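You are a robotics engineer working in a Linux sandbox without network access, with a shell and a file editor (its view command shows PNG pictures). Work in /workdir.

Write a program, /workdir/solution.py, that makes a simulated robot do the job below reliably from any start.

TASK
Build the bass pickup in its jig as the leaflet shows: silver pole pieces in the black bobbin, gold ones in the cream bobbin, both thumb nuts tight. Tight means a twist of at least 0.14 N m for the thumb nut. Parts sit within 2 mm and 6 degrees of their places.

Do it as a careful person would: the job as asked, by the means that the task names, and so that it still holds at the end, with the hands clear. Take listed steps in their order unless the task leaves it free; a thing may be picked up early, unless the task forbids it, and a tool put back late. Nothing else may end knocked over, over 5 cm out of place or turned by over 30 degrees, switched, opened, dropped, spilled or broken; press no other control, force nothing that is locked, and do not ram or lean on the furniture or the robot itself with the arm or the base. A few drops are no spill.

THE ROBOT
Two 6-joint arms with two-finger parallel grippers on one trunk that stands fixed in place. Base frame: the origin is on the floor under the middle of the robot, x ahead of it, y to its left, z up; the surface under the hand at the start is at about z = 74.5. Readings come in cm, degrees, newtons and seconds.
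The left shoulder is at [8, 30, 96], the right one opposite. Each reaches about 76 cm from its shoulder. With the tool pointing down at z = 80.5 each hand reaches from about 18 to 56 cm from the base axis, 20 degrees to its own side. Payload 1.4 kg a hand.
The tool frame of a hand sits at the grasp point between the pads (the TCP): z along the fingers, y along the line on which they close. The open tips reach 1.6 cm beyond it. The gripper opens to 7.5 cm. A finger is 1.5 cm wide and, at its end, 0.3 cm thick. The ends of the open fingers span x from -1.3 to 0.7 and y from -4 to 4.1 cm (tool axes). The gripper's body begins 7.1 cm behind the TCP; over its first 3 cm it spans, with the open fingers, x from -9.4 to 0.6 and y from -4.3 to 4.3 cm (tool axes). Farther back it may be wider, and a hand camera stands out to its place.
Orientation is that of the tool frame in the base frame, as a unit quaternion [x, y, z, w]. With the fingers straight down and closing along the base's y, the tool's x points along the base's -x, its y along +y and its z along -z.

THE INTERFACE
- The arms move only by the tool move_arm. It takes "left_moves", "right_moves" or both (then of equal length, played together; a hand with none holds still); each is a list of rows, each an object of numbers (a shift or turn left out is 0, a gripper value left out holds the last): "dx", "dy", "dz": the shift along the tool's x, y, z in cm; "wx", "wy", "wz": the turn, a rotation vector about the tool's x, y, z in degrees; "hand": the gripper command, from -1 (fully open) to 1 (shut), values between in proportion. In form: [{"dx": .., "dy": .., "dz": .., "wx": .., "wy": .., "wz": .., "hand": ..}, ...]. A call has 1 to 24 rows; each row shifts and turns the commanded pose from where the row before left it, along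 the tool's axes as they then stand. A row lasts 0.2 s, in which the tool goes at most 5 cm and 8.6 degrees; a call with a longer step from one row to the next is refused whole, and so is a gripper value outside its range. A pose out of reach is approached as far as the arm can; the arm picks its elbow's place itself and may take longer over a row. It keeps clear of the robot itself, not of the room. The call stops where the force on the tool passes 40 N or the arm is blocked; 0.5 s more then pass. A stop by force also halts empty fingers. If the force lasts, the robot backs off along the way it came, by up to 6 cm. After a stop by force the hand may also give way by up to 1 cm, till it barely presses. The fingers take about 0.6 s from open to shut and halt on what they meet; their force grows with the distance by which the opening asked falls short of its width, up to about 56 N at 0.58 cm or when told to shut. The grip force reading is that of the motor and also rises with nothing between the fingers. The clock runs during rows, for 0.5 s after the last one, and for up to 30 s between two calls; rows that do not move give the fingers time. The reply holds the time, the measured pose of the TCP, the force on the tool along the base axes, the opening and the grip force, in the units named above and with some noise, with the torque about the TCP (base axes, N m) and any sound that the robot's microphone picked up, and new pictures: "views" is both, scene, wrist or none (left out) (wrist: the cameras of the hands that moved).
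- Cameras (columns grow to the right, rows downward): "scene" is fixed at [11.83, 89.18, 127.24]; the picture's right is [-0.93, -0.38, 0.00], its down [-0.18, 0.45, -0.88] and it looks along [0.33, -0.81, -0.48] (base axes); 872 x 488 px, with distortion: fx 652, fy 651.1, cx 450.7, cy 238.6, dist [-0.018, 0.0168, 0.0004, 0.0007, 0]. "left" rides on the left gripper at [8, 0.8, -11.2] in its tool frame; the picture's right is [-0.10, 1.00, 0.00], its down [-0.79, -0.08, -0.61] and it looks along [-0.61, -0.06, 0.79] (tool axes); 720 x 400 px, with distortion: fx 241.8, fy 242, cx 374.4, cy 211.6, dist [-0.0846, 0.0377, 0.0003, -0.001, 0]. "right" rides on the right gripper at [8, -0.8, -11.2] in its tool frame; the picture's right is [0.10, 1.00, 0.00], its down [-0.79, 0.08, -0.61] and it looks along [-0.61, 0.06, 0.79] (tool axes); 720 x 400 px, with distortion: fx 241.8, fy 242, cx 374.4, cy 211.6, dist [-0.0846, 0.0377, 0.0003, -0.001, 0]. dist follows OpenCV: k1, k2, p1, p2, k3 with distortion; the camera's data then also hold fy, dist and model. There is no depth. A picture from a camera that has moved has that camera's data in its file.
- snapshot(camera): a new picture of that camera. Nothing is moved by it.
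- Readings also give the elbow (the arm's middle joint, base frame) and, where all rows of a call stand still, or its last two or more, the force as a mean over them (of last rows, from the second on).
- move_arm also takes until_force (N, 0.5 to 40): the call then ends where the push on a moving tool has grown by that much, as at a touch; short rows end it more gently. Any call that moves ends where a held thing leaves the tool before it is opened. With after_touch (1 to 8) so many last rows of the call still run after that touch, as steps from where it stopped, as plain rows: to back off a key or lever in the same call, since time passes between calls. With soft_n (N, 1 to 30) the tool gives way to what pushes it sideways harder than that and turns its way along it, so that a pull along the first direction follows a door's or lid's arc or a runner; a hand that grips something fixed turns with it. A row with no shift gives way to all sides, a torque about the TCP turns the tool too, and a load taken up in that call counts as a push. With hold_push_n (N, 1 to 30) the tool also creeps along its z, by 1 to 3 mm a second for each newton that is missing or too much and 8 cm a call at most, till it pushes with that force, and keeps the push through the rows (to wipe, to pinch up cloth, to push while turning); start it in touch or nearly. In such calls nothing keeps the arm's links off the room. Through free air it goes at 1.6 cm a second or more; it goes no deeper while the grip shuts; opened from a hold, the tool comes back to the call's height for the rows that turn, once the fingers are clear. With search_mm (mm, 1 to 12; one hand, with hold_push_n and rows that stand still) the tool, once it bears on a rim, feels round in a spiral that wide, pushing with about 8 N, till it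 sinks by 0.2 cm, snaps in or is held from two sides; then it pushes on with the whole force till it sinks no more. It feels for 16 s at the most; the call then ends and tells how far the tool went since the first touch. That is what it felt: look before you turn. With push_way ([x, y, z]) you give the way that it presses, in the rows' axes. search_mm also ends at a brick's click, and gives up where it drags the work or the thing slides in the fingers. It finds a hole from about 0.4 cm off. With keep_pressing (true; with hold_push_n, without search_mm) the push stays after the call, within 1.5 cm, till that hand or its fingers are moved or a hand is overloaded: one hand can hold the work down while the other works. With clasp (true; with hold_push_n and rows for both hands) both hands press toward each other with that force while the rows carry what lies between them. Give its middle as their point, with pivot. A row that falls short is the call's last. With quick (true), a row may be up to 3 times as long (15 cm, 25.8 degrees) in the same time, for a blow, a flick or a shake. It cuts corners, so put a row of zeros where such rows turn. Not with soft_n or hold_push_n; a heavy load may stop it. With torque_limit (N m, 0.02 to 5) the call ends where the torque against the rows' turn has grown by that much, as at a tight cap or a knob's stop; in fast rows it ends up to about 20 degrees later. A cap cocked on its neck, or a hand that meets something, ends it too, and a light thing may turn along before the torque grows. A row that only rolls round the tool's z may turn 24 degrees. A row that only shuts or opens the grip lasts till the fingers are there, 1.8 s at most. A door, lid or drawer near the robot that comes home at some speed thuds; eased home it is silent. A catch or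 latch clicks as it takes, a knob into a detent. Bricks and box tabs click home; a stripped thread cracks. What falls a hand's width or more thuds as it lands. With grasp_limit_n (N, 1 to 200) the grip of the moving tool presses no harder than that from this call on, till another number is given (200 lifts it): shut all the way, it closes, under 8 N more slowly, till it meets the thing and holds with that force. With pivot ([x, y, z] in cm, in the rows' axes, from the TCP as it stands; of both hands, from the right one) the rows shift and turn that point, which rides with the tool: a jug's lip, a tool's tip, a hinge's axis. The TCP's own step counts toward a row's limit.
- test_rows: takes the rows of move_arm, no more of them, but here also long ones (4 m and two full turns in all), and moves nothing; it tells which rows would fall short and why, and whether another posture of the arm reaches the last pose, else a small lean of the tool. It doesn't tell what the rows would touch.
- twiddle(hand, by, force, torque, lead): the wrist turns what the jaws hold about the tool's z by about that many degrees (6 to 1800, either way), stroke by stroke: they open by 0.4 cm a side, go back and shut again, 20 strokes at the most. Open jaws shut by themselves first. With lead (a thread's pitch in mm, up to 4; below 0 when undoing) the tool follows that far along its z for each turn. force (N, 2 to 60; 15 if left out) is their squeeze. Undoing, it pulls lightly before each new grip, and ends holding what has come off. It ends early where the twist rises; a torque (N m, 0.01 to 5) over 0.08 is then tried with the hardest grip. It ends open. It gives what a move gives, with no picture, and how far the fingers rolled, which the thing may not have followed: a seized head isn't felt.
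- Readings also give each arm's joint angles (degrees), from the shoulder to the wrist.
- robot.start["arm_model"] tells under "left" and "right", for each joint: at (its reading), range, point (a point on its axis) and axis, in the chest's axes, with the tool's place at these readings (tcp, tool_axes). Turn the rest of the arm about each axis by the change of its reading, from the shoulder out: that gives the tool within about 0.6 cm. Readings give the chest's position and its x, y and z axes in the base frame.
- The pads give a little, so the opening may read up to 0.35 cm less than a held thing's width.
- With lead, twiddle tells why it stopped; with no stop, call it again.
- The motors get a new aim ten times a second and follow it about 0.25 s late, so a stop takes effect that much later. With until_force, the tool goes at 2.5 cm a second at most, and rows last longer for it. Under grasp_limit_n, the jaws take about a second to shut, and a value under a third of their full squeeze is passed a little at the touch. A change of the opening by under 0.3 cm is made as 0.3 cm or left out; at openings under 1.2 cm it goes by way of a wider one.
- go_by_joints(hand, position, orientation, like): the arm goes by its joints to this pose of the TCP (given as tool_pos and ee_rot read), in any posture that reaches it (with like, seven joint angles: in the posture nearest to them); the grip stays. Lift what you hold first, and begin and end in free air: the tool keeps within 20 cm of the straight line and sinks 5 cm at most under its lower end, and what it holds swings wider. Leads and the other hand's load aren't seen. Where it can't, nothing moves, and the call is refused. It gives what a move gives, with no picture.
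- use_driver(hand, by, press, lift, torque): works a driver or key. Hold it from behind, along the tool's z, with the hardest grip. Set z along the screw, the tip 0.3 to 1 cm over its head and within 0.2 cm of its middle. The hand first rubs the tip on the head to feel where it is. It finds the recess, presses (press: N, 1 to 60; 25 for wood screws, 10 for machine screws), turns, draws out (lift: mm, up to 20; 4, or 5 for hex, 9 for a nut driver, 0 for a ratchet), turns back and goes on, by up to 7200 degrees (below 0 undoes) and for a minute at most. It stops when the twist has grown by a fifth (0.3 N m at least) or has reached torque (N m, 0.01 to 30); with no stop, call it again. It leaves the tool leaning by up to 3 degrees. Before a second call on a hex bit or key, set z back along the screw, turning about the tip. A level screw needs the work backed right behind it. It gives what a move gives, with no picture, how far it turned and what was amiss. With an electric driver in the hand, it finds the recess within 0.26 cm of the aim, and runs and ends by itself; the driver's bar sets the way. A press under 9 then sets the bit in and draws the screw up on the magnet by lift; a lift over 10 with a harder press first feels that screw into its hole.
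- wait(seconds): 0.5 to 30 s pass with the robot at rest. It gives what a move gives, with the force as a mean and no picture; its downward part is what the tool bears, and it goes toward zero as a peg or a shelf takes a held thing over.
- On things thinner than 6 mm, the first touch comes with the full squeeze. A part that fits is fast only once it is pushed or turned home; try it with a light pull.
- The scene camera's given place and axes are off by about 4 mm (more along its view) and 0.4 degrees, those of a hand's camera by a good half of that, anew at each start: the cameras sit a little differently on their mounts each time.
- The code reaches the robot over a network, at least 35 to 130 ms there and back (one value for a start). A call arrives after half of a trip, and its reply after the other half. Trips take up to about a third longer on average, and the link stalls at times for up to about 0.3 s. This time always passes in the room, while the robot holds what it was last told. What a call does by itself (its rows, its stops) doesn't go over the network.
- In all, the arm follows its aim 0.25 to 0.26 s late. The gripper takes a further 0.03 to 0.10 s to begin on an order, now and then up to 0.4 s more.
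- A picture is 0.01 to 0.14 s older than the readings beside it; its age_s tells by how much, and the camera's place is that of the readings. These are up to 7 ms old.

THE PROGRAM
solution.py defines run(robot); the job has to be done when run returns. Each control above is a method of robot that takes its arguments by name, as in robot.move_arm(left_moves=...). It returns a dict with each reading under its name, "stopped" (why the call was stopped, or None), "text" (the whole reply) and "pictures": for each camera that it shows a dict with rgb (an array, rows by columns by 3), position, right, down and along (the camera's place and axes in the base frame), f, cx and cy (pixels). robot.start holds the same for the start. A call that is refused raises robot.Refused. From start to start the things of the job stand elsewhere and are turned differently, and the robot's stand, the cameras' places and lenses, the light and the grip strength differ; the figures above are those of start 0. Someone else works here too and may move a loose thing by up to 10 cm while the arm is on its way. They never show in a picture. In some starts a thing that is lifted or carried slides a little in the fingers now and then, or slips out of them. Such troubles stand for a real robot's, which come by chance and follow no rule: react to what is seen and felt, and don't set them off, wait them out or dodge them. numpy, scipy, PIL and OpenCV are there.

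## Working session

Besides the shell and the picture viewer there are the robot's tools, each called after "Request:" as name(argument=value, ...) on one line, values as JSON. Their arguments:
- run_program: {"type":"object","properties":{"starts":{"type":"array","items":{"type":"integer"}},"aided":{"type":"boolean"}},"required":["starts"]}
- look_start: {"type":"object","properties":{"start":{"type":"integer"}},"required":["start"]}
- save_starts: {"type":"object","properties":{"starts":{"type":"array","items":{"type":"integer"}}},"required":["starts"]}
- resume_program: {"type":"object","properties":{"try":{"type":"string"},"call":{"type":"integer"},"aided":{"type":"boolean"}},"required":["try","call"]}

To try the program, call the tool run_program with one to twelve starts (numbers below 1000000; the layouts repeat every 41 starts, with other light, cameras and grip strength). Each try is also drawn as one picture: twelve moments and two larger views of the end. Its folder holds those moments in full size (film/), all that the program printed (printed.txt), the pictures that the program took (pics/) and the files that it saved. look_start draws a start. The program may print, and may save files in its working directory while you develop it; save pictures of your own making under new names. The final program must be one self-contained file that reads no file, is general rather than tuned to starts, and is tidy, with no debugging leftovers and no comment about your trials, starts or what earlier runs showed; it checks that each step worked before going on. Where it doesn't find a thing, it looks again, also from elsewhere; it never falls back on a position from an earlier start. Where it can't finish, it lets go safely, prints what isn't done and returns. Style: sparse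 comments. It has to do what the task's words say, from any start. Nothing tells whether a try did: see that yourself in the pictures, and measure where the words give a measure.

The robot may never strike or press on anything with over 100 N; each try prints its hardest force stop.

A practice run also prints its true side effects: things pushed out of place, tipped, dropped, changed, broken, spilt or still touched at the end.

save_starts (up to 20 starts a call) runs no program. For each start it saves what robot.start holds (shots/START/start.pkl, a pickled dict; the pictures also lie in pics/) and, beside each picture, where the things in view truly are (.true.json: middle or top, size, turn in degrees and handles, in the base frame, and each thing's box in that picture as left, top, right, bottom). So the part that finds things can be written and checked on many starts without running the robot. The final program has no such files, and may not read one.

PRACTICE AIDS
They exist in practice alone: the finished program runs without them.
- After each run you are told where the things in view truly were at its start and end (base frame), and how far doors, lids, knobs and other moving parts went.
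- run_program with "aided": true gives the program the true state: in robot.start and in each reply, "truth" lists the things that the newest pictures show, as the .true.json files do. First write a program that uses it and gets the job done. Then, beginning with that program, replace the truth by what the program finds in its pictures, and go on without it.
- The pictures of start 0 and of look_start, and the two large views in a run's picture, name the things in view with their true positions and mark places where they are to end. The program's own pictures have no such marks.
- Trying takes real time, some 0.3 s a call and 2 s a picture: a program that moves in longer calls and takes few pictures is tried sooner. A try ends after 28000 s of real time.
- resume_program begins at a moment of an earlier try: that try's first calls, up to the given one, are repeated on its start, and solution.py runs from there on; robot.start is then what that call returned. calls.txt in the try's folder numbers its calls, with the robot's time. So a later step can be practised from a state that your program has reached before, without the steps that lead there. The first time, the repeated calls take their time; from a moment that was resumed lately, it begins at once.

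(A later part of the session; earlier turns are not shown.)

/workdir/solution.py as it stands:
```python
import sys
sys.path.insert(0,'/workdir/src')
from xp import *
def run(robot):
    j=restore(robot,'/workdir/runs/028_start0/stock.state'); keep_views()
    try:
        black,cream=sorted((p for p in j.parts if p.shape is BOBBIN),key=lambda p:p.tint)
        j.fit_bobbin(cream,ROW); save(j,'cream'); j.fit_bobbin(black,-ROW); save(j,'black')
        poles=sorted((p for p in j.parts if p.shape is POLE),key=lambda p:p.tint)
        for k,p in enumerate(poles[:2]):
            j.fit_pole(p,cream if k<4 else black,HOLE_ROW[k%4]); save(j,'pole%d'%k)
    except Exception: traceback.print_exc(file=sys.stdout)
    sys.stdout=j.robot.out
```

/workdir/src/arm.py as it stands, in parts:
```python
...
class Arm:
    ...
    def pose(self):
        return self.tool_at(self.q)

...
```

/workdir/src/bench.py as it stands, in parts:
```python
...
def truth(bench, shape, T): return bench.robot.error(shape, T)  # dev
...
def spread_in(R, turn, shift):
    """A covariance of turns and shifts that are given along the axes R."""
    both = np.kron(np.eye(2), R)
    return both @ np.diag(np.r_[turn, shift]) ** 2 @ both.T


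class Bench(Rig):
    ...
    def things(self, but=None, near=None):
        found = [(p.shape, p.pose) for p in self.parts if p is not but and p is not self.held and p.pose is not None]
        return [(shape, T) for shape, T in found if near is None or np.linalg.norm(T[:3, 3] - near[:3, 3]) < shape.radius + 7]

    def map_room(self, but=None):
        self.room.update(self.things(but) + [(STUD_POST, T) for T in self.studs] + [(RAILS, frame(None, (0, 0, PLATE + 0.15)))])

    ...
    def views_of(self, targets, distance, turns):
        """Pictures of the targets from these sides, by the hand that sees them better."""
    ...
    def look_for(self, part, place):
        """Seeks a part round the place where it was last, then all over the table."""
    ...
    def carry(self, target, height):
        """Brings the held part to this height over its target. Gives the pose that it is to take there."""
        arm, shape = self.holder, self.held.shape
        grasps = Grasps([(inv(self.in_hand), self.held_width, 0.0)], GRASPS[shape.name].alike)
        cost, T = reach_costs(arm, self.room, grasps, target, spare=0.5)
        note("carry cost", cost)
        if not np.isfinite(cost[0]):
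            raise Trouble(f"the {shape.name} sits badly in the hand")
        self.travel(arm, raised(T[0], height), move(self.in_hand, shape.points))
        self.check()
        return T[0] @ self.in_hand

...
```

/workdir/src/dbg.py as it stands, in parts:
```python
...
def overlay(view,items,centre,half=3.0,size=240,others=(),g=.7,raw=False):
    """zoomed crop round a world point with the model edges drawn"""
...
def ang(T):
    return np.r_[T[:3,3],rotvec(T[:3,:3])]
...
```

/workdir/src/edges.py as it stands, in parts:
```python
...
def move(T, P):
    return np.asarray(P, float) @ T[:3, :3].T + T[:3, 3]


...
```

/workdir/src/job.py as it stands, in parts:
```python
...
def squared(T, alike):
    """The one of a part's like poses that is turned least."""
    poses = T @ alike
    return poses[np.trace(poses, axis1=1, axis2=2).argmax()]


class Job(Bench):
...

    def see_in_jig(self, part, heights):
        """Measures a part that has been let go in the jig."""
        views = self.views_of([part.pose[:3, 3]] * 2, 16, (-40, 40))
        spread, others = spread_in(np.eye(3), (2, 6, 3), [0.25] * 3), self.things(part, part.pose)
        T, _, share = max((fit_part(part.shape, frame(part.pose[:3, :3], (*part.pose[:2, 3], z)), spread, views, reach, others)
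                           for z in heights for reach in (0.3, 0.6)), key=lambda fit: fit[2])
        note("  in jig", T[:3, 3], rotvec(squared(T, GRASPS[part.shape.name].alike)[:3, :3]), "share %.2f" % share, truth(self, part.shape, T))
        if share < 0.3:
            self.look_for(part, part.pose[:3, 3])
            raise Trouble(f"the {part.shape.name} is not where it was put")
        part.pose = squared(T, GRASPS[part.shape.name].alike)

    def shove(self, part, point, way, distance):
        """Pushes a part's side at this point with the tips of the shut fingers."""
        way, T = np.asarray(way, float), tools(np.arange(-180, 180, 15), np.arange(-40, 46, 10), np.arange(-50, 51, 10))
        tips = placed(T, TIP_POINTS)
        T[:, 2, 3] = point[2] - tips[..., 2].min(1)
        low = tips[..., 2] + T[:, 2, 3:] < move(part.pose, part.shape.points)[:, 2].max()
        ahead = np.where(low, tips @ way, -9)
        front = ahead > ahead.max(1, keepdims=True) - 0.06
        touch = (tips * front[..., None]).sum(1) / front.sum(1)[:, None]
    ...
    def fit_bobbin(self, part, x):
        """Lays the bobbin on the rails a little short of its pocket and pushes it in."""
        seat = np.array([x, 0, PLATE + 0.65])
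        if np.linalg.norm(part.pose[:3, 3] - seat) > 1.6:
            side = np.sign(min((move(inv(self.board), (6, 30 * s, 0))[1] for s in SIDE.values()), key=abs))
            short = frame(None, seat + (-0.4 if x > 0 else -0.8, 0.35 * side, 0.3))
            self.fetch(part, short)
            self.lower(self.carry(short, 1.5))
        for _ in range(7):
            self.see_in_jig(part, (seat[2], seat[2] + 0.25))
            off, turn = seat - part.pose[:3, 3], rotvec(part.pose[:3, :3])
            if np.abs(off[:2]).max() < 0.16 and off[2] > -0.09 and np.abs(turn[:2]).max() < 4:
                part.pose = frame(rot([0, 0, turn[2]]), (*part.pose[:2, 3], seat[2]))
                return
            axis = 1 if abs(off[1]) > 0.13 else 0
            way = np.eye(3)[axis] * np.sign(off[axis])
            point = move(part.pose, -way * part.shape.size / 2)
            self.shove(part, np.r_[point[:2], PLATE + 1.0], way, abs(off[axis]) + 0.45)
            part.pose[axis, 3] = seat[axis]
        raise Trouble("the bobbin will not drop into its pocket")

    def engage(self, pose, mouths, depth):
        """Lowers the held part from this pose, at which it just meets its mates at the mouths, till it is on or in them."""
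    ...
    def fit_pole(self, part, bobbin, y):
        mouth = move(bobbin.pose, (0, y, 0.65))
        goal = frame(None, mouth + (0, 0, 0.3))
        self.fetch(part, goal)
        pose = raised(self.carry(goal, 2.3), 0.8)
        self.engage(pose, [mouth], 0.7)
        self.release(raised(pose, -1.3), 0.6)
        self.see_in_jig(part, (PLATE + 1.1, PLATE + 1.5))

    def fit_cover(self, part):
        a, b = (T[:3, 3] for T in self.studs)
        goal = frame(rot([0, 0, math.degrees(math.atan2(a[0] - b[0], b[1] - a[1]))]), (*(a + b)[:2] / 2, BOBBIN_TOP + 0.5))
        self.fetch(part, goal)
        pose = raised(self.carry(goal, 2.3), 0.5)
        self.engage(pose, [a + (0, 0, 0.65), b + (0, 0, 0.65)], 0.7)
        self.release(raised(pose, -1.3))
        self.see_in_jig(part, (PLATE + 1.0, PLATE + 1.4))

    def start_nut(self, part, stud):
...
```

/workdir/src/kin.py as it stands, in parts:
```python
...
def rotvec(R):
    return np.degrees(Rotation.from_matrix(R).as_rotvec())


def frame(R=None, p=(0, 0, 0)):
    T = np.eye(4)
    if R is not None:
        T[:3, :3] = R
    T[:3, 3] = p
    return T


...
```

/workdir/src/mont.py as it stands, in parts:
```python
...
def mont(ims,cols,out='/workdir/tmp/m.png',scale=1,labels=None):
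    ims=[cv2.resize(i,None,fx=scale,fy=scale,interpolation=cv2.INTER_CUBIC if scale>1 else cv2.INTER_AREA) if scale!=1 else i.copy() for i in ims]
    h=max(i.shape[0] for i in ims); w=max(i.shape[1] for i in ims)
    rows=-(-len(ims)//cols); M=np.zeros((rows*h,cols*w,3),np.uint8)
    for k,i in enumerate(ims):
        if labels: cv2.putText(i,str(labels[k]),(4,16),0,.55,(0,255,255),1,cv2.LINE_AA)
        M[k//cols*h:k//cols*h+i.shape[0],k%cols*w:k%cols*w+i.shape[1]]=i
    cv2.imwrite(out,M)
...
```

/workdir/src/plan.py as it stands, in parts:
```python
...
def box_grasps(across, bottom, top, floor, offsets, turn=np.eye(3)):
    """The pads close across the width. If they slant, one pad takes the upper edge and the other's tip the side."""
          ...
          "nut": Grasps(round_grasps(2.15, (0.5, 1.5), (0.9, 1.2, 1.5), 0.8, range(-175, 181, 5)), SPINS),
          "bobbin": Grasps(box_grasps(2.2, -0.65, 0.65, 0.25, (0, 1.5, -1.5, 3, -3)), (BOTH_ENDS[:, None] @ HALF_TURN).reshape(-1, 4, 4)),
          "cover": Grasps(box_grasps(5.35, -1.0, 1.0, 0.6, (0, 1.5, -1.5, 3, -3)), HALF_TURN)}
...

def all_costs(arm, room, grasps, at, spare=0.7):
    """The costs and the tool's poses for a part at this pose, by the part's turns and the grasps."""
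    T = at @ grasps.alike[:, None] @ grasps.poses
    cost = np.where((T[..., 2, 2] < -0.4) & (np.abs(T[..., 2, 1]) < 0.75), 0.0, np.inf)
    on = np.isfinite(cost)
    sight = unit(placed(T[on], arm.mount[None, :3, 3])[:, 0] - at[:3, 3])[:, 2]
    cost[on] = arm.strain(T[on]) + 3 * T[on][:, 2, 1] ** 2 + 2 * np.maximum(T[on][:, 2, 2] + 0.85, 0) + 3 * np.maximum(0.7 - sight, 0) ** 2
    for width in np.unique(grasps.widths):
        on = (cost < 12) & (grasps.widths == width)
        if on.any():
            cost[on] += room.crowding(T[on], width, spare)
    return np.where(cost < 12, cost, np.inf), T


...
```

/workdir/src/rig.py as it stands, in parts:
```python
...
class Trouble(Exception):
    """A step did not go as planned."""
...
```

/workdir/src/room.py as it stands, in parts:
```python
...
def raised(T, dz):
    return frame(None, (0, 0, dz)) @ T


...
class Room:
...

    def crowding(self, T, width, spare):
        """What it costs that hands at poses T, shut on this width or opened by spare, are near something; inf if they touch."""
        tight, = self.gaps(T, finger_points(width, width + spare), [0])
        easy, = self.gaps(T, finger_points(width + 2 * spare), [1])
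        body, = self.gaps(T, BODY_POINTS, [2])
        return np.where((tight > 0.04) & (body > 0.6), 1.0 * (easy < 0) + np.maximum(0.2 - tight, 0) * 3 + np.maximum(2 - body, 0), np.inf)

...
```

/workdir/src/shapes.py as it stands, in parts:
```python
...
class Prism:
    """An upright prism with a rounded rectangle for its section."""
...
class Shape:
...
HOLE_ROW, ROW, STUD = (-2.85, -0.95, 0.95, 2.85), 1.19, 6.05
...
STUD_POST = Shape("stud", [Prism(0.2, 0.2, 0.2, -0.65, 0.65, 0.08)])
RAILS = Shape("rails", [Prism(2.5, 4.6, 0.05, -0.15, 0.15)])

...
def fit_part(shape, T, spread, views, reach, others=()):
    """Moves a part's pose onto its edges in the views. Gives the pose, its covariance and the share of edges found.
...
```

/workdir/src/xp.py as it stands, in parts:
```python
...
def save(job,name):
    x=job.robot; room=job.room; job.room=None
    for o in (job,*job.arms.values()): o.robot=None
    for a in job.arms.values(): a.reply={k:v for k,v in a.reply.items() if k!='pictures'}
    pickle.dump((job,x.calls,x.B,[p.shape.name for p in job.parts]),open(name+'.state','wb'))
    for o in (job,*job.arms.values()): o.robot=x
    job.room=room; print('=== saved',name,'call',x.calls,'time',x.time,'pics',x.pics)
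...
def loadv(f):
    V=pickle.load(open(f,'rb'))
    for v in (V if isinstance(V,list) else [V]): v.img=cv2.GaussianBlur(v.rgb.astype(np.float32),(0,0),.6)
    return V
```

```bash
cd /workdir; python3 - <<'E'
s=open('src/room.py').read()
s=s.replace("def crowding(self, T, width, spare):","def crowding(self, T, width, spare, least=0.04):").replace("(tight > 0.04) & (body > 0.6)","(tight > least) & (body > 0.6 + 2 * least)")
open('src/room.py','w').write(s)
s=open('src/plan.py').read()
s=s.replace("def all_costs(arm, room, grasps, at, spare=0.7):","def all_costs(arm, room, grasps, at, spare=0.7, least=0.04):").replace("room.crowding(T[on], width, spare)","room.crowding(T[on], width, spare, least)")
s=s.replace("box_grasps(2.2, -0.65, 0.65, 0.25,","box_grasps(2.2, -0.65, 0.65, 0.35,")
open('src/plan.py','w').write(s)
s=open('src/bench.py').read()
s=s.replace("target, spare=0.5)","target, spare=0.4, least=-0.25)")
open('src/bench.py','w').write(s)
s=open('src/job.py').read()
s=s.replace("0.35 * side, 0.3))","0.35 * side, 0.35))")
open('src/job.py','w').write(s)
s=open('solution.py').read()
s=s.replace("028_start0/stock","030_start0/cream").replace("j.fit_bobbin(cream,ROW); save(j,'cream'); ","")
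open('solution.py','w').write(s)
E
head -3 runs/030_start0/calls.txt; tail -1 runs/030_start0/calls.txt
```

```text
1 1.8 s go_by_joints
2 2.8 s go_by_joints
3 6.0 s move_arm
110 172.1 s move_arm
```

Request:
resume_program(try="030_start0", call=103, aided=true)

```text
start 0: the program ran to its end; ended at 221 s after 41 calls; force stops 0; side effects: none; picture: runs/031_start0/film.png
truly, at the start (base frame, cm): wound bobbin middle [38.6, 30.0, 76.0], turned 79.0 degrees; pole piece middle [47.1, 21.5, 76.5], turned -180.0 degrees; pole piece middle [35.7, -21.8, 75.6], turned 71.0 degrees; pole piece middle [48.8, 47.9, 75.6], turned 6.0 degrees; pole piece middle [37.8, 20.1, 76.5], turned 158.0 degrees; wound bobbin middle [57.3, 14.7, 76.0], turned 99.0 degrees; pole piece middle [28.6, -11.8, 75.6], turned -88.0 degrees; pole piece middle [30.2, 2.8, 75.6], turned -21.0 degrees; pole piece middle [42.8, 3.8, 76.5], turned 109.0 degrees; pole piece middle [29.2, 14.9, 75.6], turned -11.0 degrees; bass pickup cover middle [60.7, -8.7, 76.4], turned -115.0 degrees; thumb nut middle [48.6, -15.4, 76.4], turned -23.0 degrees; thumb nut middle [46.4, -0.1, 76.5], turned 63.0 degrees; pickup baseplate middle [49.5, 10.0, 78.2], turned -90.0 degrees; pickup kit board middle [49.5, 10.0, 76.1], turned -90.0 degrees; yellow band t-shirt middle [51.2, 60.8, 78.0], its own corners (two of the hem, then the upper outer ends) [[55.4, 63.4, 74.6], [51.5, 59.7, 74.6], [39.9, 63.5, 74.6], [48.2, 64.4, 74.6]], the middle of its top edge [48.1, 62.9, 80.3], 16% lying open
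truly, at the end (base frame, cm): wound bobbin middle [48.4, 10.0, 78.3], turned 90.0 degrees; pole piece middle [47.1, 21.5, 76.5], turned -180.0 degrees; pole piece middle [35.7, -21.8, 75.6], turned 71.0 degrees; pole piece middle [48.8, 47.9, 75.6], turned 6.0 degrees; pole piece middle [37.8, 20.1, 76.5], turned 158.0 degrees; wound bobbin middle [50.7, 10.0, 78.3], turned 90.0 degrees; pole piece middle [28.6, -11.8, 75.6], turned -88.0 degrees; pole piece middle [30.2, 2.8, 75.6], turned -21.0 degrees; pole piece middle [42.8, 3.8, 76.5], turned 109.0 degrees; pole piece middle [29.2, 14.9, 75.6], turned -11.0 degrees; bass pickup cover middle [60.7, -8.7, 76.4], turned -115.0 degrees; thumb nut middle [48.6, -15.4, 76.4], turned -23.0 degrees; thumb nut middle [46.6, 0.0, 76.4], turned 31.0 degrees; pickup baseplate middle [49.5, 10.0, 78.2], turned -90.0 degrees; pickup kit board middle [49.5, 10.0, 76.1], turned -90.0 degrees; pickup leaflet middle [78.0, 10.0, 87.8], turned -90.0 degrees
```

```bash
cd /workdir; cut -c1-290 runs/031_start0/log.txt | grep -v -E "^  (off|refit)"
```

```text
route bobbin [-10.9   20.     0.63] left cost 1.1 direct 1.1 to [-1.99  0.35  3.3 ] [0. 0. 1.] G [ -5.89  -5.89 -89.86] [-0.   -0.16  1.37]
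  closed 2.13 2.2
  in hand [-0.05 -0.03  1.12] [-0.13  0.   -0.99]
carry cost [1.21]
  held bobbin share 0.43 [0.1  0.04 0.1  0.   0.01 0.01] 226 TRUE[0.01 0.01 0.01] t0 y0 #112
  lower [ 0.02  0.23 -0.28  0.   -0.02 -0.37]
  held bobbin share 0.45 [ 0.   -0.07  0.04 -0.01  0.    0.  ] 217 TRUE[ 0.04 -0.03  0.01] t0 y0 #114
  lower [-0.09 -0.19  0.01  0.21  0.    0.24]
  in jig [-1.81  0.26  3.29] [-0.34 -1.3  -0.32] share 0.50 TRUE[0.01 0.04 0.01] t0 y0 #121
  shove [-0. -1. -0.] 0.7143920306403916 0.6000000000000005 [ 0.  0. 60.] [ 0.14  0.29  0.12  0.    0.1  -0.17]
   end [ 0.14  0.43  0.52  0.02  0.33 -0.23]
  in jig [-1.79 -0.05  2.88] [-0.7  -4.96 -0.11] share 0.35 TRUE[0.19 0.05 0.32] t15 y0 #133
  shove [1. 0. 0.] 1.0460057860240752 0.3000000000000007 [  -0.   -0. -120.] [ 0.33  0.61 -0.11 -0.01  0.11 -0.09]
   end [ 0.27  0.54 -0.52 -0.2  -0.2  -0.38]
  in jig [-1.02 -0.01  2.97] [-0.14 -9.44  0.11] share 0.44 TRUE[-0.08  0.01 -0.07] t0 y0 #144
Traceback (most recent call last):
  File "solution.py", line 8, in run
    j.fit_bobbin(black,-ROW); save(j,'black')
    ~~~~~~~~~~~~^^^^^^^^^^^^
  File "/workdir/src/job.py", line 82, in fit_bobbin
    self.shove(part, np.r_[point[:2], PLATE + 1.0], way, abs(off[axis]) + 0.45)
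    ~~~~~~~~~~^^^^^^^^^^^^^^^^^^^^^^^^^^^^^^^^^^^^^^^^^^^^^^^^^^^^^^^^^^^^^^^^^
  File "/workdir/src/job.py", line 49, in shove
    raise Trouble(f"no way to push the {part.shape.name}")
rig.Trouble: no way to push the bobbin
```

```bash
cd /workdir; cat > tmp/hy.py <<'E'
import sys; sys.path.insert(0,'/workdir/src')
from xp import *
ims=[]
cream=[(BOBBIN,frame(None,(1.2,0,2.95)))]
for run,a,b,x,oth in (('028_start0',79,81,1.19,[]),('028_start0',102,104,1.19,[]),('030_start0',90,92,1.19,[]),('030_start0',101,103,1.19,[]),('031_start0',119,121,-1.19,cream),('031_start0',131,133,-1.19,cream),('031_start0',142,144,-1.19,cream)):
    V=[loadv('/workdir/runs/%s/v%04d.view'%(run,k))[0] for k in (a,b)]
    B=frame(None,(49.5,10,75.4)); tr=min(((move(inv(B),t['centre']),t['tilt']) for t in V[1].truth if t['name']=='wound bobbin'),key=lambda t:np.linalg.norm(t[0]-[x,0,3]))
    print(run,a,'true',tr)
    for name,T,turn,shift in (('seated',frame(None,(x,0,2.95)),(.2,.3,.4),(.06,.06,.015)),('level',frame(None,(x-.5,.3,3.3)),(.2,.3,2),(.3,.3,.015)),('tilt+',frame(rot([0,12,0]),(x-.25,0,3.17)),(.2,1.5,1),(.2,.06,.03)),('tilt-',frame(rot([0,-12,0]),(x-.4,0,3.17)),(.2,1.5,1),(.2,.06,.03)),('end',frame(rot([2.3,0,0]),(x,.25,3.12)),(.2,.3,.4),(.06,.2,.015))):
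        T,_,s=fit_part(BOBBIN,T,spread_in(np.eye(3),turn,shift),V,max(shift)*2,oth); print('   ',name,ang(T),'%.2f'%s)
        if x<0 and name=='seated' and a>125: ims+=[overlay(v,[(BOBBIN,T)],(-.5,0,3),5.5,330,oth,.5,raw=r) for v in V for r in (True,False)]
mont(ims,4)
E
python3 tmp/hy.py
```

```text
028_start0 79 true (array([0.9, 0.2, 3.3]), 0)
    seated [ 1.19  0.03  2.96 -0.07 -0.09  0.24] 0.26
    level [ 0.96  0.27  3.29 -0.06 -0.    0.25] 0.65
    tilt+ [ 0.94  0.25  3.23 -0.07  3.54  0.24] 0.50
    tilt- [  1.08   0.22   3.16  -0.07 -10.15  -0.02] 0.41
    end [ 1.    0.28  3.13  2.25 -0.01  0.64] 0.47
028_start0 102 true (array([1. , 0. , 3.2]), 12)
    seated [ 1.16 -0.03  2.95 -0.02  0.14  0.19] 0.31
    level [ 1.    0.05  3.3  -0.01  0.15  0.38] 0.26
    tilt+ [ 1.03 -0.02  3.14 -0.1  11.71  0.66] 0.62
    tilt- [  0.93  -0.02   3.15   0.03 -10.95   0.16] 0.24
    end [ 1.14 -0.    3.12  2.22  0.12  0.42] 0.30
030_start0 90 true (array([0.9, 0. , 3.2]), 13)
    seated [ 1.19  0.    2.95  0.04 -0.01  0.02] 0.21
    level [ 0.9   0.05  3.3   0.03  0.1  -0.03] 0.23
    tilt+ [ 0.91 -0.02  3.14 -0.02 11.36 -0.27] 0.57
    tilt- [  0.83   0.04   3.15  -0.04 -15.83  -0.26] 0.25
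    end [ 1.06 -0.    3.12  2.29  0.15 -0.09] 0.30
030_start0 101 true (array([1.2, 0. , 2.9]), 0)
    seated [ 1.21 -0.01  2.94 -0.06  0.2   0.05] 0.62
    level [ 1.04  0.12  3.29 -0.02 -0.02 -1.25] 0.22
    tilt+ [ 1.09  0.03  3.09 -0.03  7.84  0.02] 0.37
    tilt- [  0.85  -0.     3.19   0.   -17.34   0.04] 0.15
    end [1.16 0.04 3.1  2.28 0.04 0.4 ] 0.35
031_start0 119 true (array([-1.8,  0.3,  3.3]), 0)
    seated [-1.24  0.02  2.95 -0.   -0.   -0.12] 0.08
    level [-1.81  0.27  3.3  -0.04 -0.03 -0.3 ] 0.49
    tilt+ [-1.49  0.12  3.15 -0.01 11.86  0.16] 0.21
    tilt- [-1.68  0.2   3.17 -0.07 -7.17 -0.1 ] 0.39
    end [-1.08  0.24  3.12  2.24  0.03  0.5 ] 0.20
031_start0 131 true (array([-1.6,  0. ,  3.2]), 15)
    seated [-1.25 -0.03  2.95  0.01 -0.09  0.02] 0.25
    level [-1.71 -0.01  3.3   0.    0.07 -0.16] 0.26
    tilt+ [-1.65 -0.03  3.16 -0.04 13.62  0.12] 0.57
    tilt- [ -1.66   0.03   3.16  -0.17 -12.72  -1.58] 0.21
    end [-1.31  0.02  3.11  2.3  -0.12 -0.2 ] 0.21
031_start0 142 true (array([-1.1,  0. ,  2.9]), 0)
    seated [-1.16 -0.01  2.94  0.03 -0.04 -0.13] 0.39
    level [-1.86  0.25  3.3  -0.01 -0.26 -0.06] 0.22
    tilt+ [-1.46 -0.02  3.17 -0.07 10.55  0.38] 0.22
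    tilt- [-1.71 -0.    3.21 -0.08 -9.77 -0.5 ] 0.19
    end [-1.18  0.09  3.12  2.23  0.    0.23] 0.29
```

View /workdir/tmp/m.png

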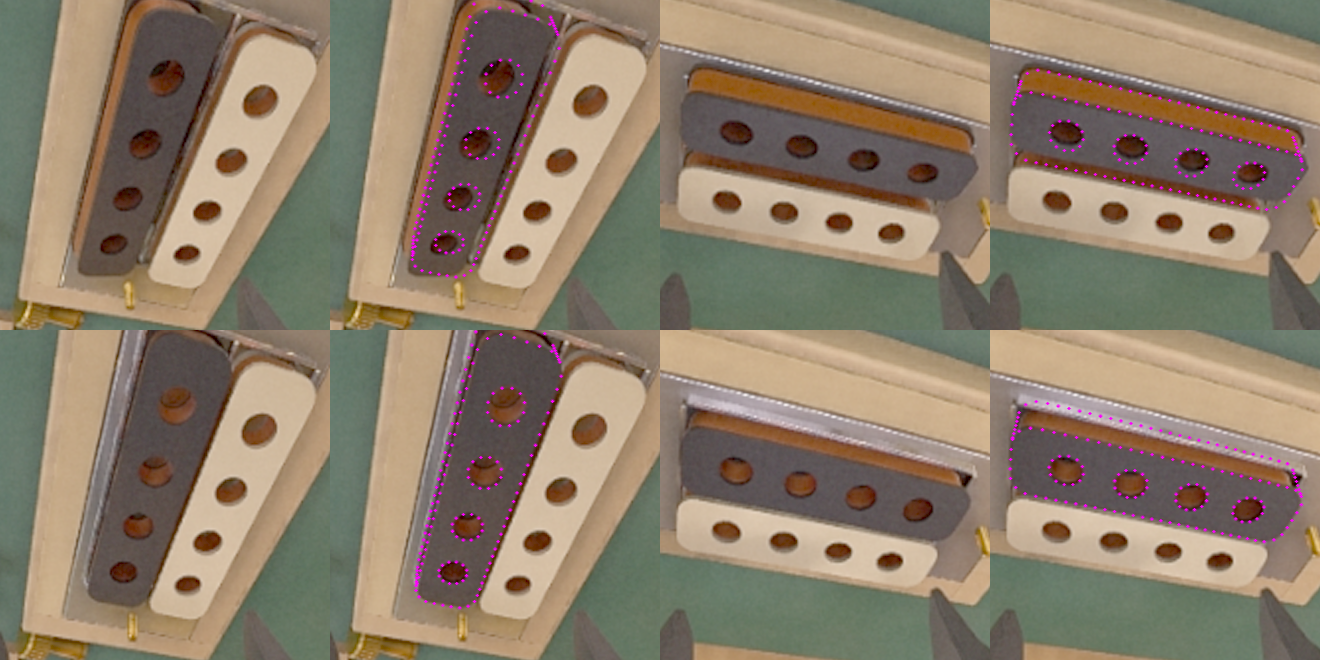

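```bash
cd /workdir; python3 - <<'E'
s=open('src/job.py').read()
a=s.index('    def see_in_jig'); b=s.index('    def shove')
s=s[:a]+'''    def see_in_jig(self, part, guesses):
        """Measures a part that has been let go in the jig. Each guess is a pose with its play; gives the name of the one that fits."""
        views = self.views_of([part.pose[:3, 3]] * 2, 16, (-40, 40))
        others = self.things(part, part.pose) + [RAILS_AT]
        fits = [(name, *fit_part(part.shape, T, spread_in(np.eye(3), turn, shift), views, 2 * max(shift), others)) for name, T, turn, shift in guesses]
        name, T, _, share = max(fits, key=lambda fit: fit[3] - 0.12 * (fit[0] == "askew"))
        note("  in jig", name, T[:3, 3], rotvec(T[:3, :3]), " ".join("%s %.2f" % (f[0], f[3]) for f in fits), truth(self, part.shape, T))
        if share < 0.25:
            self.look_for(part, part.pose[:3, 3])
            raise Trouble(f"the {part.shape.name} is not where it was put")
        part.pose = T
        return name

'''+s[b:]
a=s.index('        for _ in range(7):\n            self.see_in_jig'); b=s.index('            way = np.eye(3)[axis]')
s=s[:a]+'''        for _ in range(7):
            last = squared(part.pose, GRASPS["bobbin"].alike)
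            u, v = last[:2, 3]
            guesses = [("seated", frame(None, seat), (0.2, 0.3, 0.4), (0.06, 0.06, 0.015)), ("askew", last, (2, 8, 3), (0.3, 0.3, 0.25)),
                       ("on both rails", frame(None, (u, v, seat[2] + 0.35)), (0.2, 0.3, 2), (0.3, 0.3, 0.015))]
            for s in (1, -1):
                guesses += [("on a side rail", frame(rot([0, 12 * s, 0]), (x - 0.35 * s, 0, seat[2] + 0.21)), (0.2, 1.5, 1), (0.22, 0.06, 0.03)),
                            ("on an end rail", frame(rot([2.3 * s, 0, 0]), (x, 0.3 * s, seat[2] + 0.17)), (0.2, 0.3, 0.4), (0.06, 0.2, 0.015))]
            state = self.see_in_jig(part, guesses)
            off = seat - part.pose[:3, 3]
            if state == "seated":
                return
            axis = int(state == "on an end rail" or state != "on a side rail" and abs(off[1]) > min(0.06, abs(off[0])))
'''+s[b:]
s=s.replace('''        self.see_in_jig(part, (PLATE + 1.1, PLATE + 1.5))
''','''        self.see_in_jig(part, [("seated", part.pose, [0.5] * 3, (0.04, 0.04, 0.03)), ("proud", raised(part.pose, 0.6), [2] * 3, (0.05, 0.05, 0.3))])
''').replace('''        self.see_in_jig(part, (PLATE + 1.0, PLATE + 1.4))
''','''        self.see_in_jig(part, [("seated", part.pose, [0.3] * 3, (0.06, 0.06, 0.03)), ("askew", raised(part.pose, 0.7), [4] * 3, (0.2, 0.2, 0.4))])
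''')
open('src/job.py','w').write(s)
s=open('src/shapes.py').read()
s=s.replace('RAILS = Shape("rails", [Prism(2.5, 4.6, 0.05, -0.15, 0.15)])','RAILS_AT = Shape("rails", [Prism(2.5, 4.6, 0.05, -0.1, 0.35)]), frame(None, (0, 0, PLATE))')
open('src/shapes.py','w').write(s)
s=open('src/bench.py').read()
s=s.replace("[(RAILS, frame(None, (0, 0, PLATE + 0.15)))]","[RAILS_AT]")
open('src/bench.py','w').write(s)
E
sed -i 's/^    def __init__(self, robot):\n        super/X/' src/bench.py
```

```text
(no output)
```

Request:
resume_program(try="030_start0", call=103, aided=true)

```text
start 0: the program ran to its end; ended at 224 s after 41 calls; force stops 0; side effects: none; picture: runs/032_start0/film.png
truly, at the start (base frame, cm): wound bobbin middle [38.6, 30.0, 76.0], turned 79.0 degrees; pole piece middle [47.1, 21.5, 76.5], turned -180.0 degrees; pole piece middle [35.7, -21.8, 75.6], turned 71.0 degrees; pole piece middle [48.8, 47.9, 75.6], turned 6.0 degrees; pole piece middle [37.8, 20.1, 76.5], turned 158.0 degrees; wound bobbin middle [57.3, 14.7, 76.0], turned 99.0 degrees; pole piece middle [28.6, -11.8, 75.6], turned -88.0 degrees; pole piece middle [30.2, 2.8, 75.6], turned -21.0 degrees; pole piece middle [42.8, 3.8, 76.5], turned 109.0 degrees; pole piece middle [29.2, 14.9, 75.6], turned -11.0 degrees; bass pickup cover middle [60.7, -8.7, 76.4], turned -115.0 degrees; thumb nut middle [48.6, -15.4, 76.4], turned -23.0 degrees; thumb nut middle [46.4, -0.1, 76.5], turned 63.0 degrees; pickup baseplate middle [49.5, 10.0, 78.2], turned -90.0 degrees; pickup kit board middle [49.5, 10.0, 76.1], turned -90.0 degrees; yellow band t-shirt middle [51.2, 60.8, 78.0], its own corners (two of the hem, then the upper outer ends) [[55.4, 63.4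, 74.6], [51.5, 59.7, 74.6], [39.9, 63.5, 74.6], [48.2, 64.4, 74.6]], the middle of its top edge [48.1, 62.9, 80.3], 16% lying open
truly, at the end (base frame, cm): wound bobbin middle [48.3, 10.0, 78.5], turned 90.0 degrees; pole piece middle [47.1, 21.5, 76.5], turned -180.0 degrees; pole piece middle [35.7, -21.8, 75.6], turned 71.0 degrees; pole piece middle [48.8, 47.9, 75.6], turned 6.0 degrees; pole piece middle [37.8, 20.1, 76.5], turned 158.0 degrees; wound bobbin middle [50.7, 10.0, 78.3], turned 90.0 degrees; pole piece middle [28.6, -11.8, 75.6], turned -88.0 degrees; pole piece middle [30.2, 2.8, 75.6], turned -21.0 degrees; pole piece middle [42.8, 3.8, 76.5], turned 109.0 degrees; pole piece middle [29.2, 14.9, 75.6], turned -11.0 degrees; bass pickup cover middle [60.7, -8.7, 76.4], turned -115.0 degrees; thumb nut middle [48.6, -15.4, 76.4], turned -23.0 degrees; thumb nut middle [46.6, 0.0, 76.4], turned 31.0 degrees; pickup baseplate middle [49.5, 10.0, 78.2], turned -90.0 degrees; pickup kit board middle [49.5, 10.0, 76.1], turned -90.0 degrees; pickup leaflet middle [78.0, 10.0, 87.8], turned -90.0 degrees
```

```bash
cd /workdir; cut -c1-290 runs/032_start0/log.txt | grep -v -E "^  (off|refit)"
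```

```text
route bobbin [-10.9   20.     0.63] left cost 1.1 direct 1.1 to [-1.99  0.35  3.3 ] [0. 0. 1.] G [ -5.89  -5.89 -89.86] [-0.   -0.16  1.37]
  closed 2.13 2.2
  in hand [-0.02 -0.03  1.31] [-0.13  0.   -0.99]
carry cost [1.01]
  held bobbin share 0.47 [ 0.06 -0.25  0.09  0.01  0.01  0.01] 224 TRUE[ 0.01 -0.02  0.  ] t1 y0 #112
  lower [ 0.04 -0.07 -0.04  0.12 -0.06  0.28]
  held bobbin share 0.46 [-0.06  0.11  0.08 -0.01  0.01 -0.  ] 217 TRUE[ 0.04 -0.02  0.09] t0 y0 #114
  lower [ 0.06  0.08 -0.04  0.12 -0.06  0.07]
  in jig on both rails [-1.88  0.33  3.29] [-0.03 -0.13 -0.24] seated 0.10 askew 0.55 on both rails 0.53 on a side rail 0.16 on an end rail 0.19 on a side rail 0.16 on an end rail 0.19 TRUE[-0.02 -0.03  0.01] t0 y0 #121
  shove [-0. -1. -0.] 0.7760846351700822 0.6000000000000005 [ 0.  0. 60.] [ 0.23  0.58  0.14 -0.13  0.04 -0.24]
   end [ 0.04  0.43  0.35  0.09  0.3  -0.15]
  in jig on a side rail [-1.67 -0.04  3.15] [-0.01 12.44  0.01] seated 0.17 askew 0.32 on both rails 0.30 on a side rail 0.55 on an end rail 0.19 on a side rail 0.12 on an end rail 0.17 TRUE[-0.03 -0.06  0.05] t15 y0 #133
  shove [1. 0. 0.] 0.9330240831768359 0.60487407998069 [  -0.   -0. -135.] [ 0.22  0.12 -0.11  0.02  0.01 -0.04]
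   end [ 0.33  0.3  -0.48 -0.25 -0.13 -0.09]
  in jig askew [-1.07 -0.02  3.06] [-0.27  4.44 -0.15] seated 0.19 askew 0.61 on both rails 0.30 on a side rail 0.31 on an end rail 0.37 on a side rail 0.32 on an end rail 0.41 TRUE[-0.13  0.02  0.04] t11 y0 #144
Traceback (most recent call last):
  File "solution.py", line 8, in run
    j.fit_bobbin(black,-ROW); save(j,'black')
    ~~~~~~~~~~~~^^^^^^^^^^^^
  File "/workdir/src/job.py", line 89, in fit_bobbin
    self.shove(part, np.r_[point[:2], PLATE + 1.0], way, abs(off[axis]) + 0.45)
    ~~~~~~~~~~^^^^^^^^^^^^^^^^^^^^^^^^^^^^^^^^^^^^^^^^^^^^^^^^^^^^^^^^^^^^^^^^^
  File "/workdir/src/job.py", line 50, in shove
    raise Trouble(f"no way to push the {part.shape.name}")
rig.Trouble: no way to push the bobbin
```

```bash
cd /workdir; ls; wc -l src/*.py; cat solution.py; cat src/kin.py src/cam.py src/edges.py
```

```text
exp
old
pics
runs
shots
solution.py
src
start0
tmp
  239 src/arm.py
  226 src/bench.py
   89 src/board.py
   48 src/cam.py
   22 src/clear.py
   28 src/dbg.py
  211 src/detect.py
   47 src/dev.py
  110 src/edges.py
  185 src/job.py
   73 src/kin.py
   17 src/mont.py
   75 src/plan.py
   12 src/rect.py
   93 src/rig.py
   81 src/room.py
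  209 src/shapes.py
   53 src/xp.py
 1818 total
import sys
sys.path.insert(0,'/workdir/src')
from xp import *
def run(robot):
    j=restore(robot,'/workdir/runs/030_start0/cream.state'); keep_views()
    try:
        black,cream=sorted((p for p in j.parts if p.shape is BOBBIN),key=lambda p:p.tint)
        j.fit_bobbin(black,-ROW); save(j,'black')
        poles=sorted((p for p in j.parts if p.shape is POLE),key=lambda p:p.tint)
        for k,p in enumerate(poles[:2]):
            j.fit_pole(p,cream if k<4 else black,HOLE_ROW[k%4]); save(j,'pole%d'%k)
    except Exception: traceback.print_exc(file=sys.stdout)
    sys.stdout=j.robot.out
import math

import cv2
import numpy as np
from scipy.spatial.transform import Rotation

note = print  # dev
SIDE = {"left": 1.0, "right": -1.0}
UPPER, FORE, FORE_BEND = 26.4, math.hypot(24.5, 6.0), math.degrees(math.atan2(6.0, 24.5))
DOWN = np.diag([-1.0, 1.0, -1.0])
JOINT_LOW, JOINT_HIGH = np.array([-100, -80, 0, -86, -80, -115]), np.array([100, 114, 168, 86, 80, 115])
LONGEST = 50.9


def rot(v):
    return cv2.Rodrigues(np.radians(np.asarray(v, float)))[0]


def rotvec(R):
    return np.degrees(Rotation.from_matrix(R).as_rotvec())


def frame(R=None, p=(0, 0, 0)):
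    T = np.eye(4)
    if R is not None:
        T[:3, :3] = R
    T[:3, 3] = p
    return T


def inv(T):
    return frame(T[:3, :3].T, -T[:3, :3].T @ T[:3, 3])


def tool(yaw=0.0, lean=0.0, side=0.0):
    """Tool axes: fingers down, leaned forward about y, sideways about x, then turned about the vertical."""
    return rot([0, 0, yaw]) @ rot([side, 0, 0]) @ rot([0, -lean, 0]) @ DOWN


def joints(hand, T):
    """Joint angles (yaw, shoulder, elbow, pitch, wag, roll) and the stretch of the arm."""
    R, p = T[..., :3, :3], T[..., :3, 3]
    z = R[..., 2]
    w = p - 4.4 * R[..., 0] - 16.63 * z - [6.0, 30.0 * SIDE[hand], 96.0]
    a = np.arctan2(w[..., 1], w[..., 0])
    out = np.stack([np.cos(a), np.sin(a), 0 * a], -1)
    lat = np.stack([-np.sin(a), np.cos(a), 0 * a], -1)
    pitch = np.arctan2((z * out).sum(-1), -z[..., 2])
    wag = np.arcsin(np.clip((z * lat).sum(-1), -1, 1))
    r = np.hypot(w[..., 0], w[..., 1]) - 2.0 - 7.4 * np.sin(pitch)
    h = w[..., 2] + 7.4 * np.cos(pitch)
    d = np.hypot(r, h)
    dc = np.clip(d, 2.0, LONGEST + 0.2)
    bend = np.degrees(np.arccos((dc ** 2 - UPPER ** 2 - FORE ** 2) / (2 * UPPER * FORE)))
    shoulder = np.degrees(np.arctan2(r, h) - np.arccos((dc ** 2 + UPPER ** 2 - FORE ** 2) / (2 * UPPER * dc)))
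    elbow = bend + FORE_BEND
    wrist = 180.0 - shoulder - elbow - np.degrees(pitch)
    fwd = out * np.cos(pitch)[..., None] + np.sin(pitch)[..., None] * [0, 0, 1.0]
    roll = np.arctan2(-(R[..., 1] * fwd).sum(-1), -(R[..., 0] * fwd).sum(-1))
    return np.stack([np.degrees(a), shoulder, elbow, wrist, np.degrees(wag), np.degrees(roll)], -1), d


def forward(hand, q, links=False):
    """The tool's pose at joint angles q."""
    a, shoulder, elbow, wrist, wag, roll = q
    T = frame(rot([0, 0, a]), (6.0, 30.0 * SIDE[hand], 96.0))
    chain = [T]
    for p, w in (((2, 0, 0), (0, shoulder, 0)), ((0, 0, 26.4), (0, elbow - 90, 0)), ((24.5, 0, 6), (0, wrist - 90, 0)),
                 ((0, 0, -7.4), (wag, 0, 0)), ((0, 0, 0), (0, 0, roll))):
        T = T @ frame(rot(w), p)
        chain.append(T)
    T = T @ frame(DOWN, (-4.4, 0, -16.63))
    return (T, chain) if links else T
import cv2
from kin import *


class View:
    """A picture with its lens; T is the camera's pose in the frame that the caller works in."""

    def __init__(self, pic):
        self.rgb = pic["rgb"]
        self.img = cv2.GaussianBlur(self.rgb.astype(np.float32), (0, 0), 0.6)
        self.h, self.w = self.rgb.shape[:2]
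        self.f = np.array([pic["f"], pic.get("fy", pic["f"])])
        self.c = np.array([pic["cx"], pic["cy"]])
        self.dist = np.array(pic.get("dist", np.zeros(5)), float)
        R = np.array([pic["right"], pic["down"], pic["along"]], float).T
        self.given = frame(Rotation.from_matrix(R).as_matrix(), pic["position"])
        self.T = self.given.copy()

    def pixels(self, Q):
        z = np.maximum(Q[..., 2], 0.3)
        x, y = np.clip(Q[..., 0] / z, -2.2, 2.2), np.clip(Q[..., 1] / z, -2.2, 2.2)
        k1, k2, p1, p2, k3 = self.dist
        r2 = x * x + y * y
        g = 1 + r2 * (k1 + r2 * (k2 + r2 * k3))
        u = x * g + 2 * p1 * x * y + p2 * (r2 + 2 * x * x)
        v = y * g + p1 * (r2 + 2 * y * y) + 2 * p2 * x * y
        return np.where((Q[..., 2] > 0.3)[..., None], np.stack([u, v], -1) * self.f + self.c, -1e4)

    def project(self, P, T=None):
        T = self.T if T is None else T
        return self.pixels((np.asarray(P, float) - T[:3, 3]) @ T[:3, :3])

    def rays(self, uv):
        K = np.array([[self.f[0], 0, self.c[0]], [0, self.f[1], self.c[1]], [0, 0, 1]])
        stop = (cv2.TERM_CRITERIA_COUNT, 30, 0)
        n = cv2.undistortPointsIter(np.asarray(uv, float).reshape(-1, 1, 2), K, self.dist, None, None, stop)[:, 0]
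        d = np.c_[n, np.ones(len(n))] @ self.T[:3, :3].T
        return d / np.linalg.norm(d, axis=1, keepdims=True)

    def on_plane(self, uv, z):
        d = self.rays(uv)
        return self.T[:3, 3] + d * ((z - self.T[2, 3]) / d[:, 2])[:, None]

    def sample(self, img, uv):
        uv = np.asarray(uv, np.float32)
        m = uv.reshape(-1, uv.shape[-2], 2) if uv.ndim > 2 else uv[None]
        out = cv2.remap(img, m[..., 0], m[..., 1], cv2.INTER_LINEAR, borderMode=cv2.BORDER_REPLICATE)
        return out.reshape(uv.shape[:-1] + img.shape[2:])
from cam import *


def unit(v):
    v = np.asarray(v, float)
    return v / np.maximum(np.linalg.norm(v, axis=-1, keepdims=True), 1e-9)


def move(T, P):
    return np.asarray(P, float) @ T[:3, :3].T + T[:3, 3]


def placed(T, P):
    """The points P at each of the poses T."""
    return P @ np.swapaxes(T[..., :3, :3], -1, -2) + T[..., None, :3, 3]


def segment(a, b, out, step=0.4, margin=0.15):
    """Edge samples as rows of (point, tangent, outward direction)."""
    a, b = np.asarray(a, float), np.asarray(b, float)
    length = np.linalg.norm(b - a)
    n = max(2, int(length / step))
    m = min(margin / length, 0.3)
    P = a + np.linspace(m, 1 - m, n)[:, None] * (b - a)
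    return np.stack([P, np.tile((b - a) / length, (n, 1)), np.tile(out, (n, 1))], 1)


def rectangle(x0, x1, y0, y1, z, sign=1.0, step=0.4):
    return np.concatenate([segment((x0, y0, z), (x0, y1, z), (-sign, 0, 0), step), segment((x1, y0, z), (x1, y1, z), (sign, 0, 0), step),
                           segment((x0, y0, z), (x1, y0, z), (0, -sign, 0), step), segment((x0, y1, z), (x1, y1, z), (0, sign, 0), step)])


def circle(centre, r, n=20, sign=1.0):
    a = np.linspace(0, 2 * np.pi, n, endpoint=False)
    d = np.stack([np.cos(a), np.sin(a), 0 * a], 1)
    return np.stack([centre + r * d, d[:, [1, 0, 2]] * [-1, 1, 0], sign * d], 1)


def box_outline(eye, lo, hi, r=0.0, step=0.4):
    """The silhouette of a box whose edges are rounded by r."""
    ends = np.array([np.add(lo, r), np.subtract(hi, r)])
    out = []
    for k in range(3):
        i, j = (k + 1) % 3, (k + 2) % 3
        for si in (0, 1):
            for sj in (0, 1):
                if ((eye[i] - ends[si, i]) * (2 * si - 1) > 0) == ((eye[j] - ends[sj, j]) * (2 * sj - 1) > 0):
                    continue
                a, b, o = ends[0].copy(), ends[1].copy(), np.zeros(3)
                a[i] = b[i] = ends[si, i]
                a[j] = b[j] = ends[sj, j]
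                o[i], o[j] = 2 * si - 1, 2 * sj - 1
                n = unit(np.cross(b - a, a - eye))
                n *= np.sign(n @ o)
                out.append(segment(a + r * n, b + r * n, n, step))
    return np.concatenate(out)


def hits_box(eye, P, lo, hi, upto=1.0):
    d = P - eye
    d = np.where(np.abs(d) < 1e-9, 1e-9, d)
    a, b = (np.asarray(lo) - eye) / d, (np.asarray(hi) - eye) / d
    near, far = np.minimum(a, b).max(-1), np.maximum(a, b).min(-1)
    return (near < far) & (far > 0) & (near < upto)


def greenness(c):
    return (c[..., 1] - c[..., 0]) / (c[..., 1] + c[..., 0] + 12.0)


def is_felt(c):
    return (greenness(c) > 0.07) & (c[..., 1] > 0.88 * c[..., 2])


def is_wood(c):
    return (greenness(c) < 0.02) & (c[..., 0] > 1.2 * c[..., 2]) & (c[..., 0] > 45)


def felt_border(inner, outer):
    return is_felt(outer) & is_wood(inner)


def in_picture(view, E):
    uv = view.project(E[:, 0])
    t = view.project(E[:, 0] + 0.05 * E[:, 1]) - uv
    n = unit(t[:, ::-1] * [1, -1])
    n *= np.sign(((view.project(E[:, 0] + 0.05 * E[:, 2]) - uv) * n).sum(1))[:, None]
    ok = (uv > 4).all(1) & (uv < [view.w - 5, view.h - 5]).all(1) & (np.linalg.norm(t, axis=1) > 0.03)
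    return uv, n, ok


def seek(view, uv, n, reach, gate=None, least=8.0):
    """Offsets along n to the strongest nearby edges, and their contrast."""
    s = np.arange(-reach - 2.5, reach + 2.51, 0.5)
    at = uv[:, None] + s[None, :, None] * n[:, None]
    side = 0.8 * n[:, None, ::-1] * [1, -1]
    prof = (view.sample(view.img, at) + view.sample(view.img, at + side) + view.sample(view.img, at - side)) / 3
    g = np.linalg.norm(prof[:, 6:-2] - prof[:, 2:-6], axis=2)
    mid = g[:, 1:-1]
    score = mid * (mid >= g[:, :-2]) * (mid > g[:, 2:]) * (mid > least)
    if gate is not None:
        score = score * gate(prof[:, :-10], prof[:, 10:])
    k = np.argmax(np.sqrt(score) / (1 + (s[5:-5] / (0.7 * reach)) ** 2), 1)
    i = np.arange(len(k))
    a, b, c = g[i, k], g[i, k + 1], g[i, k + 2]
    return s[5:-5][k] + 0.25 * np.clip((a - c) / np.minimum(a - 2 * b + c, -1e-6), -1, 1), score[i, k]


def hole_border(inner, outer):
    return is_wood(outer) & (inner[..., 0] < 0.7 * outer[..., 0])
```

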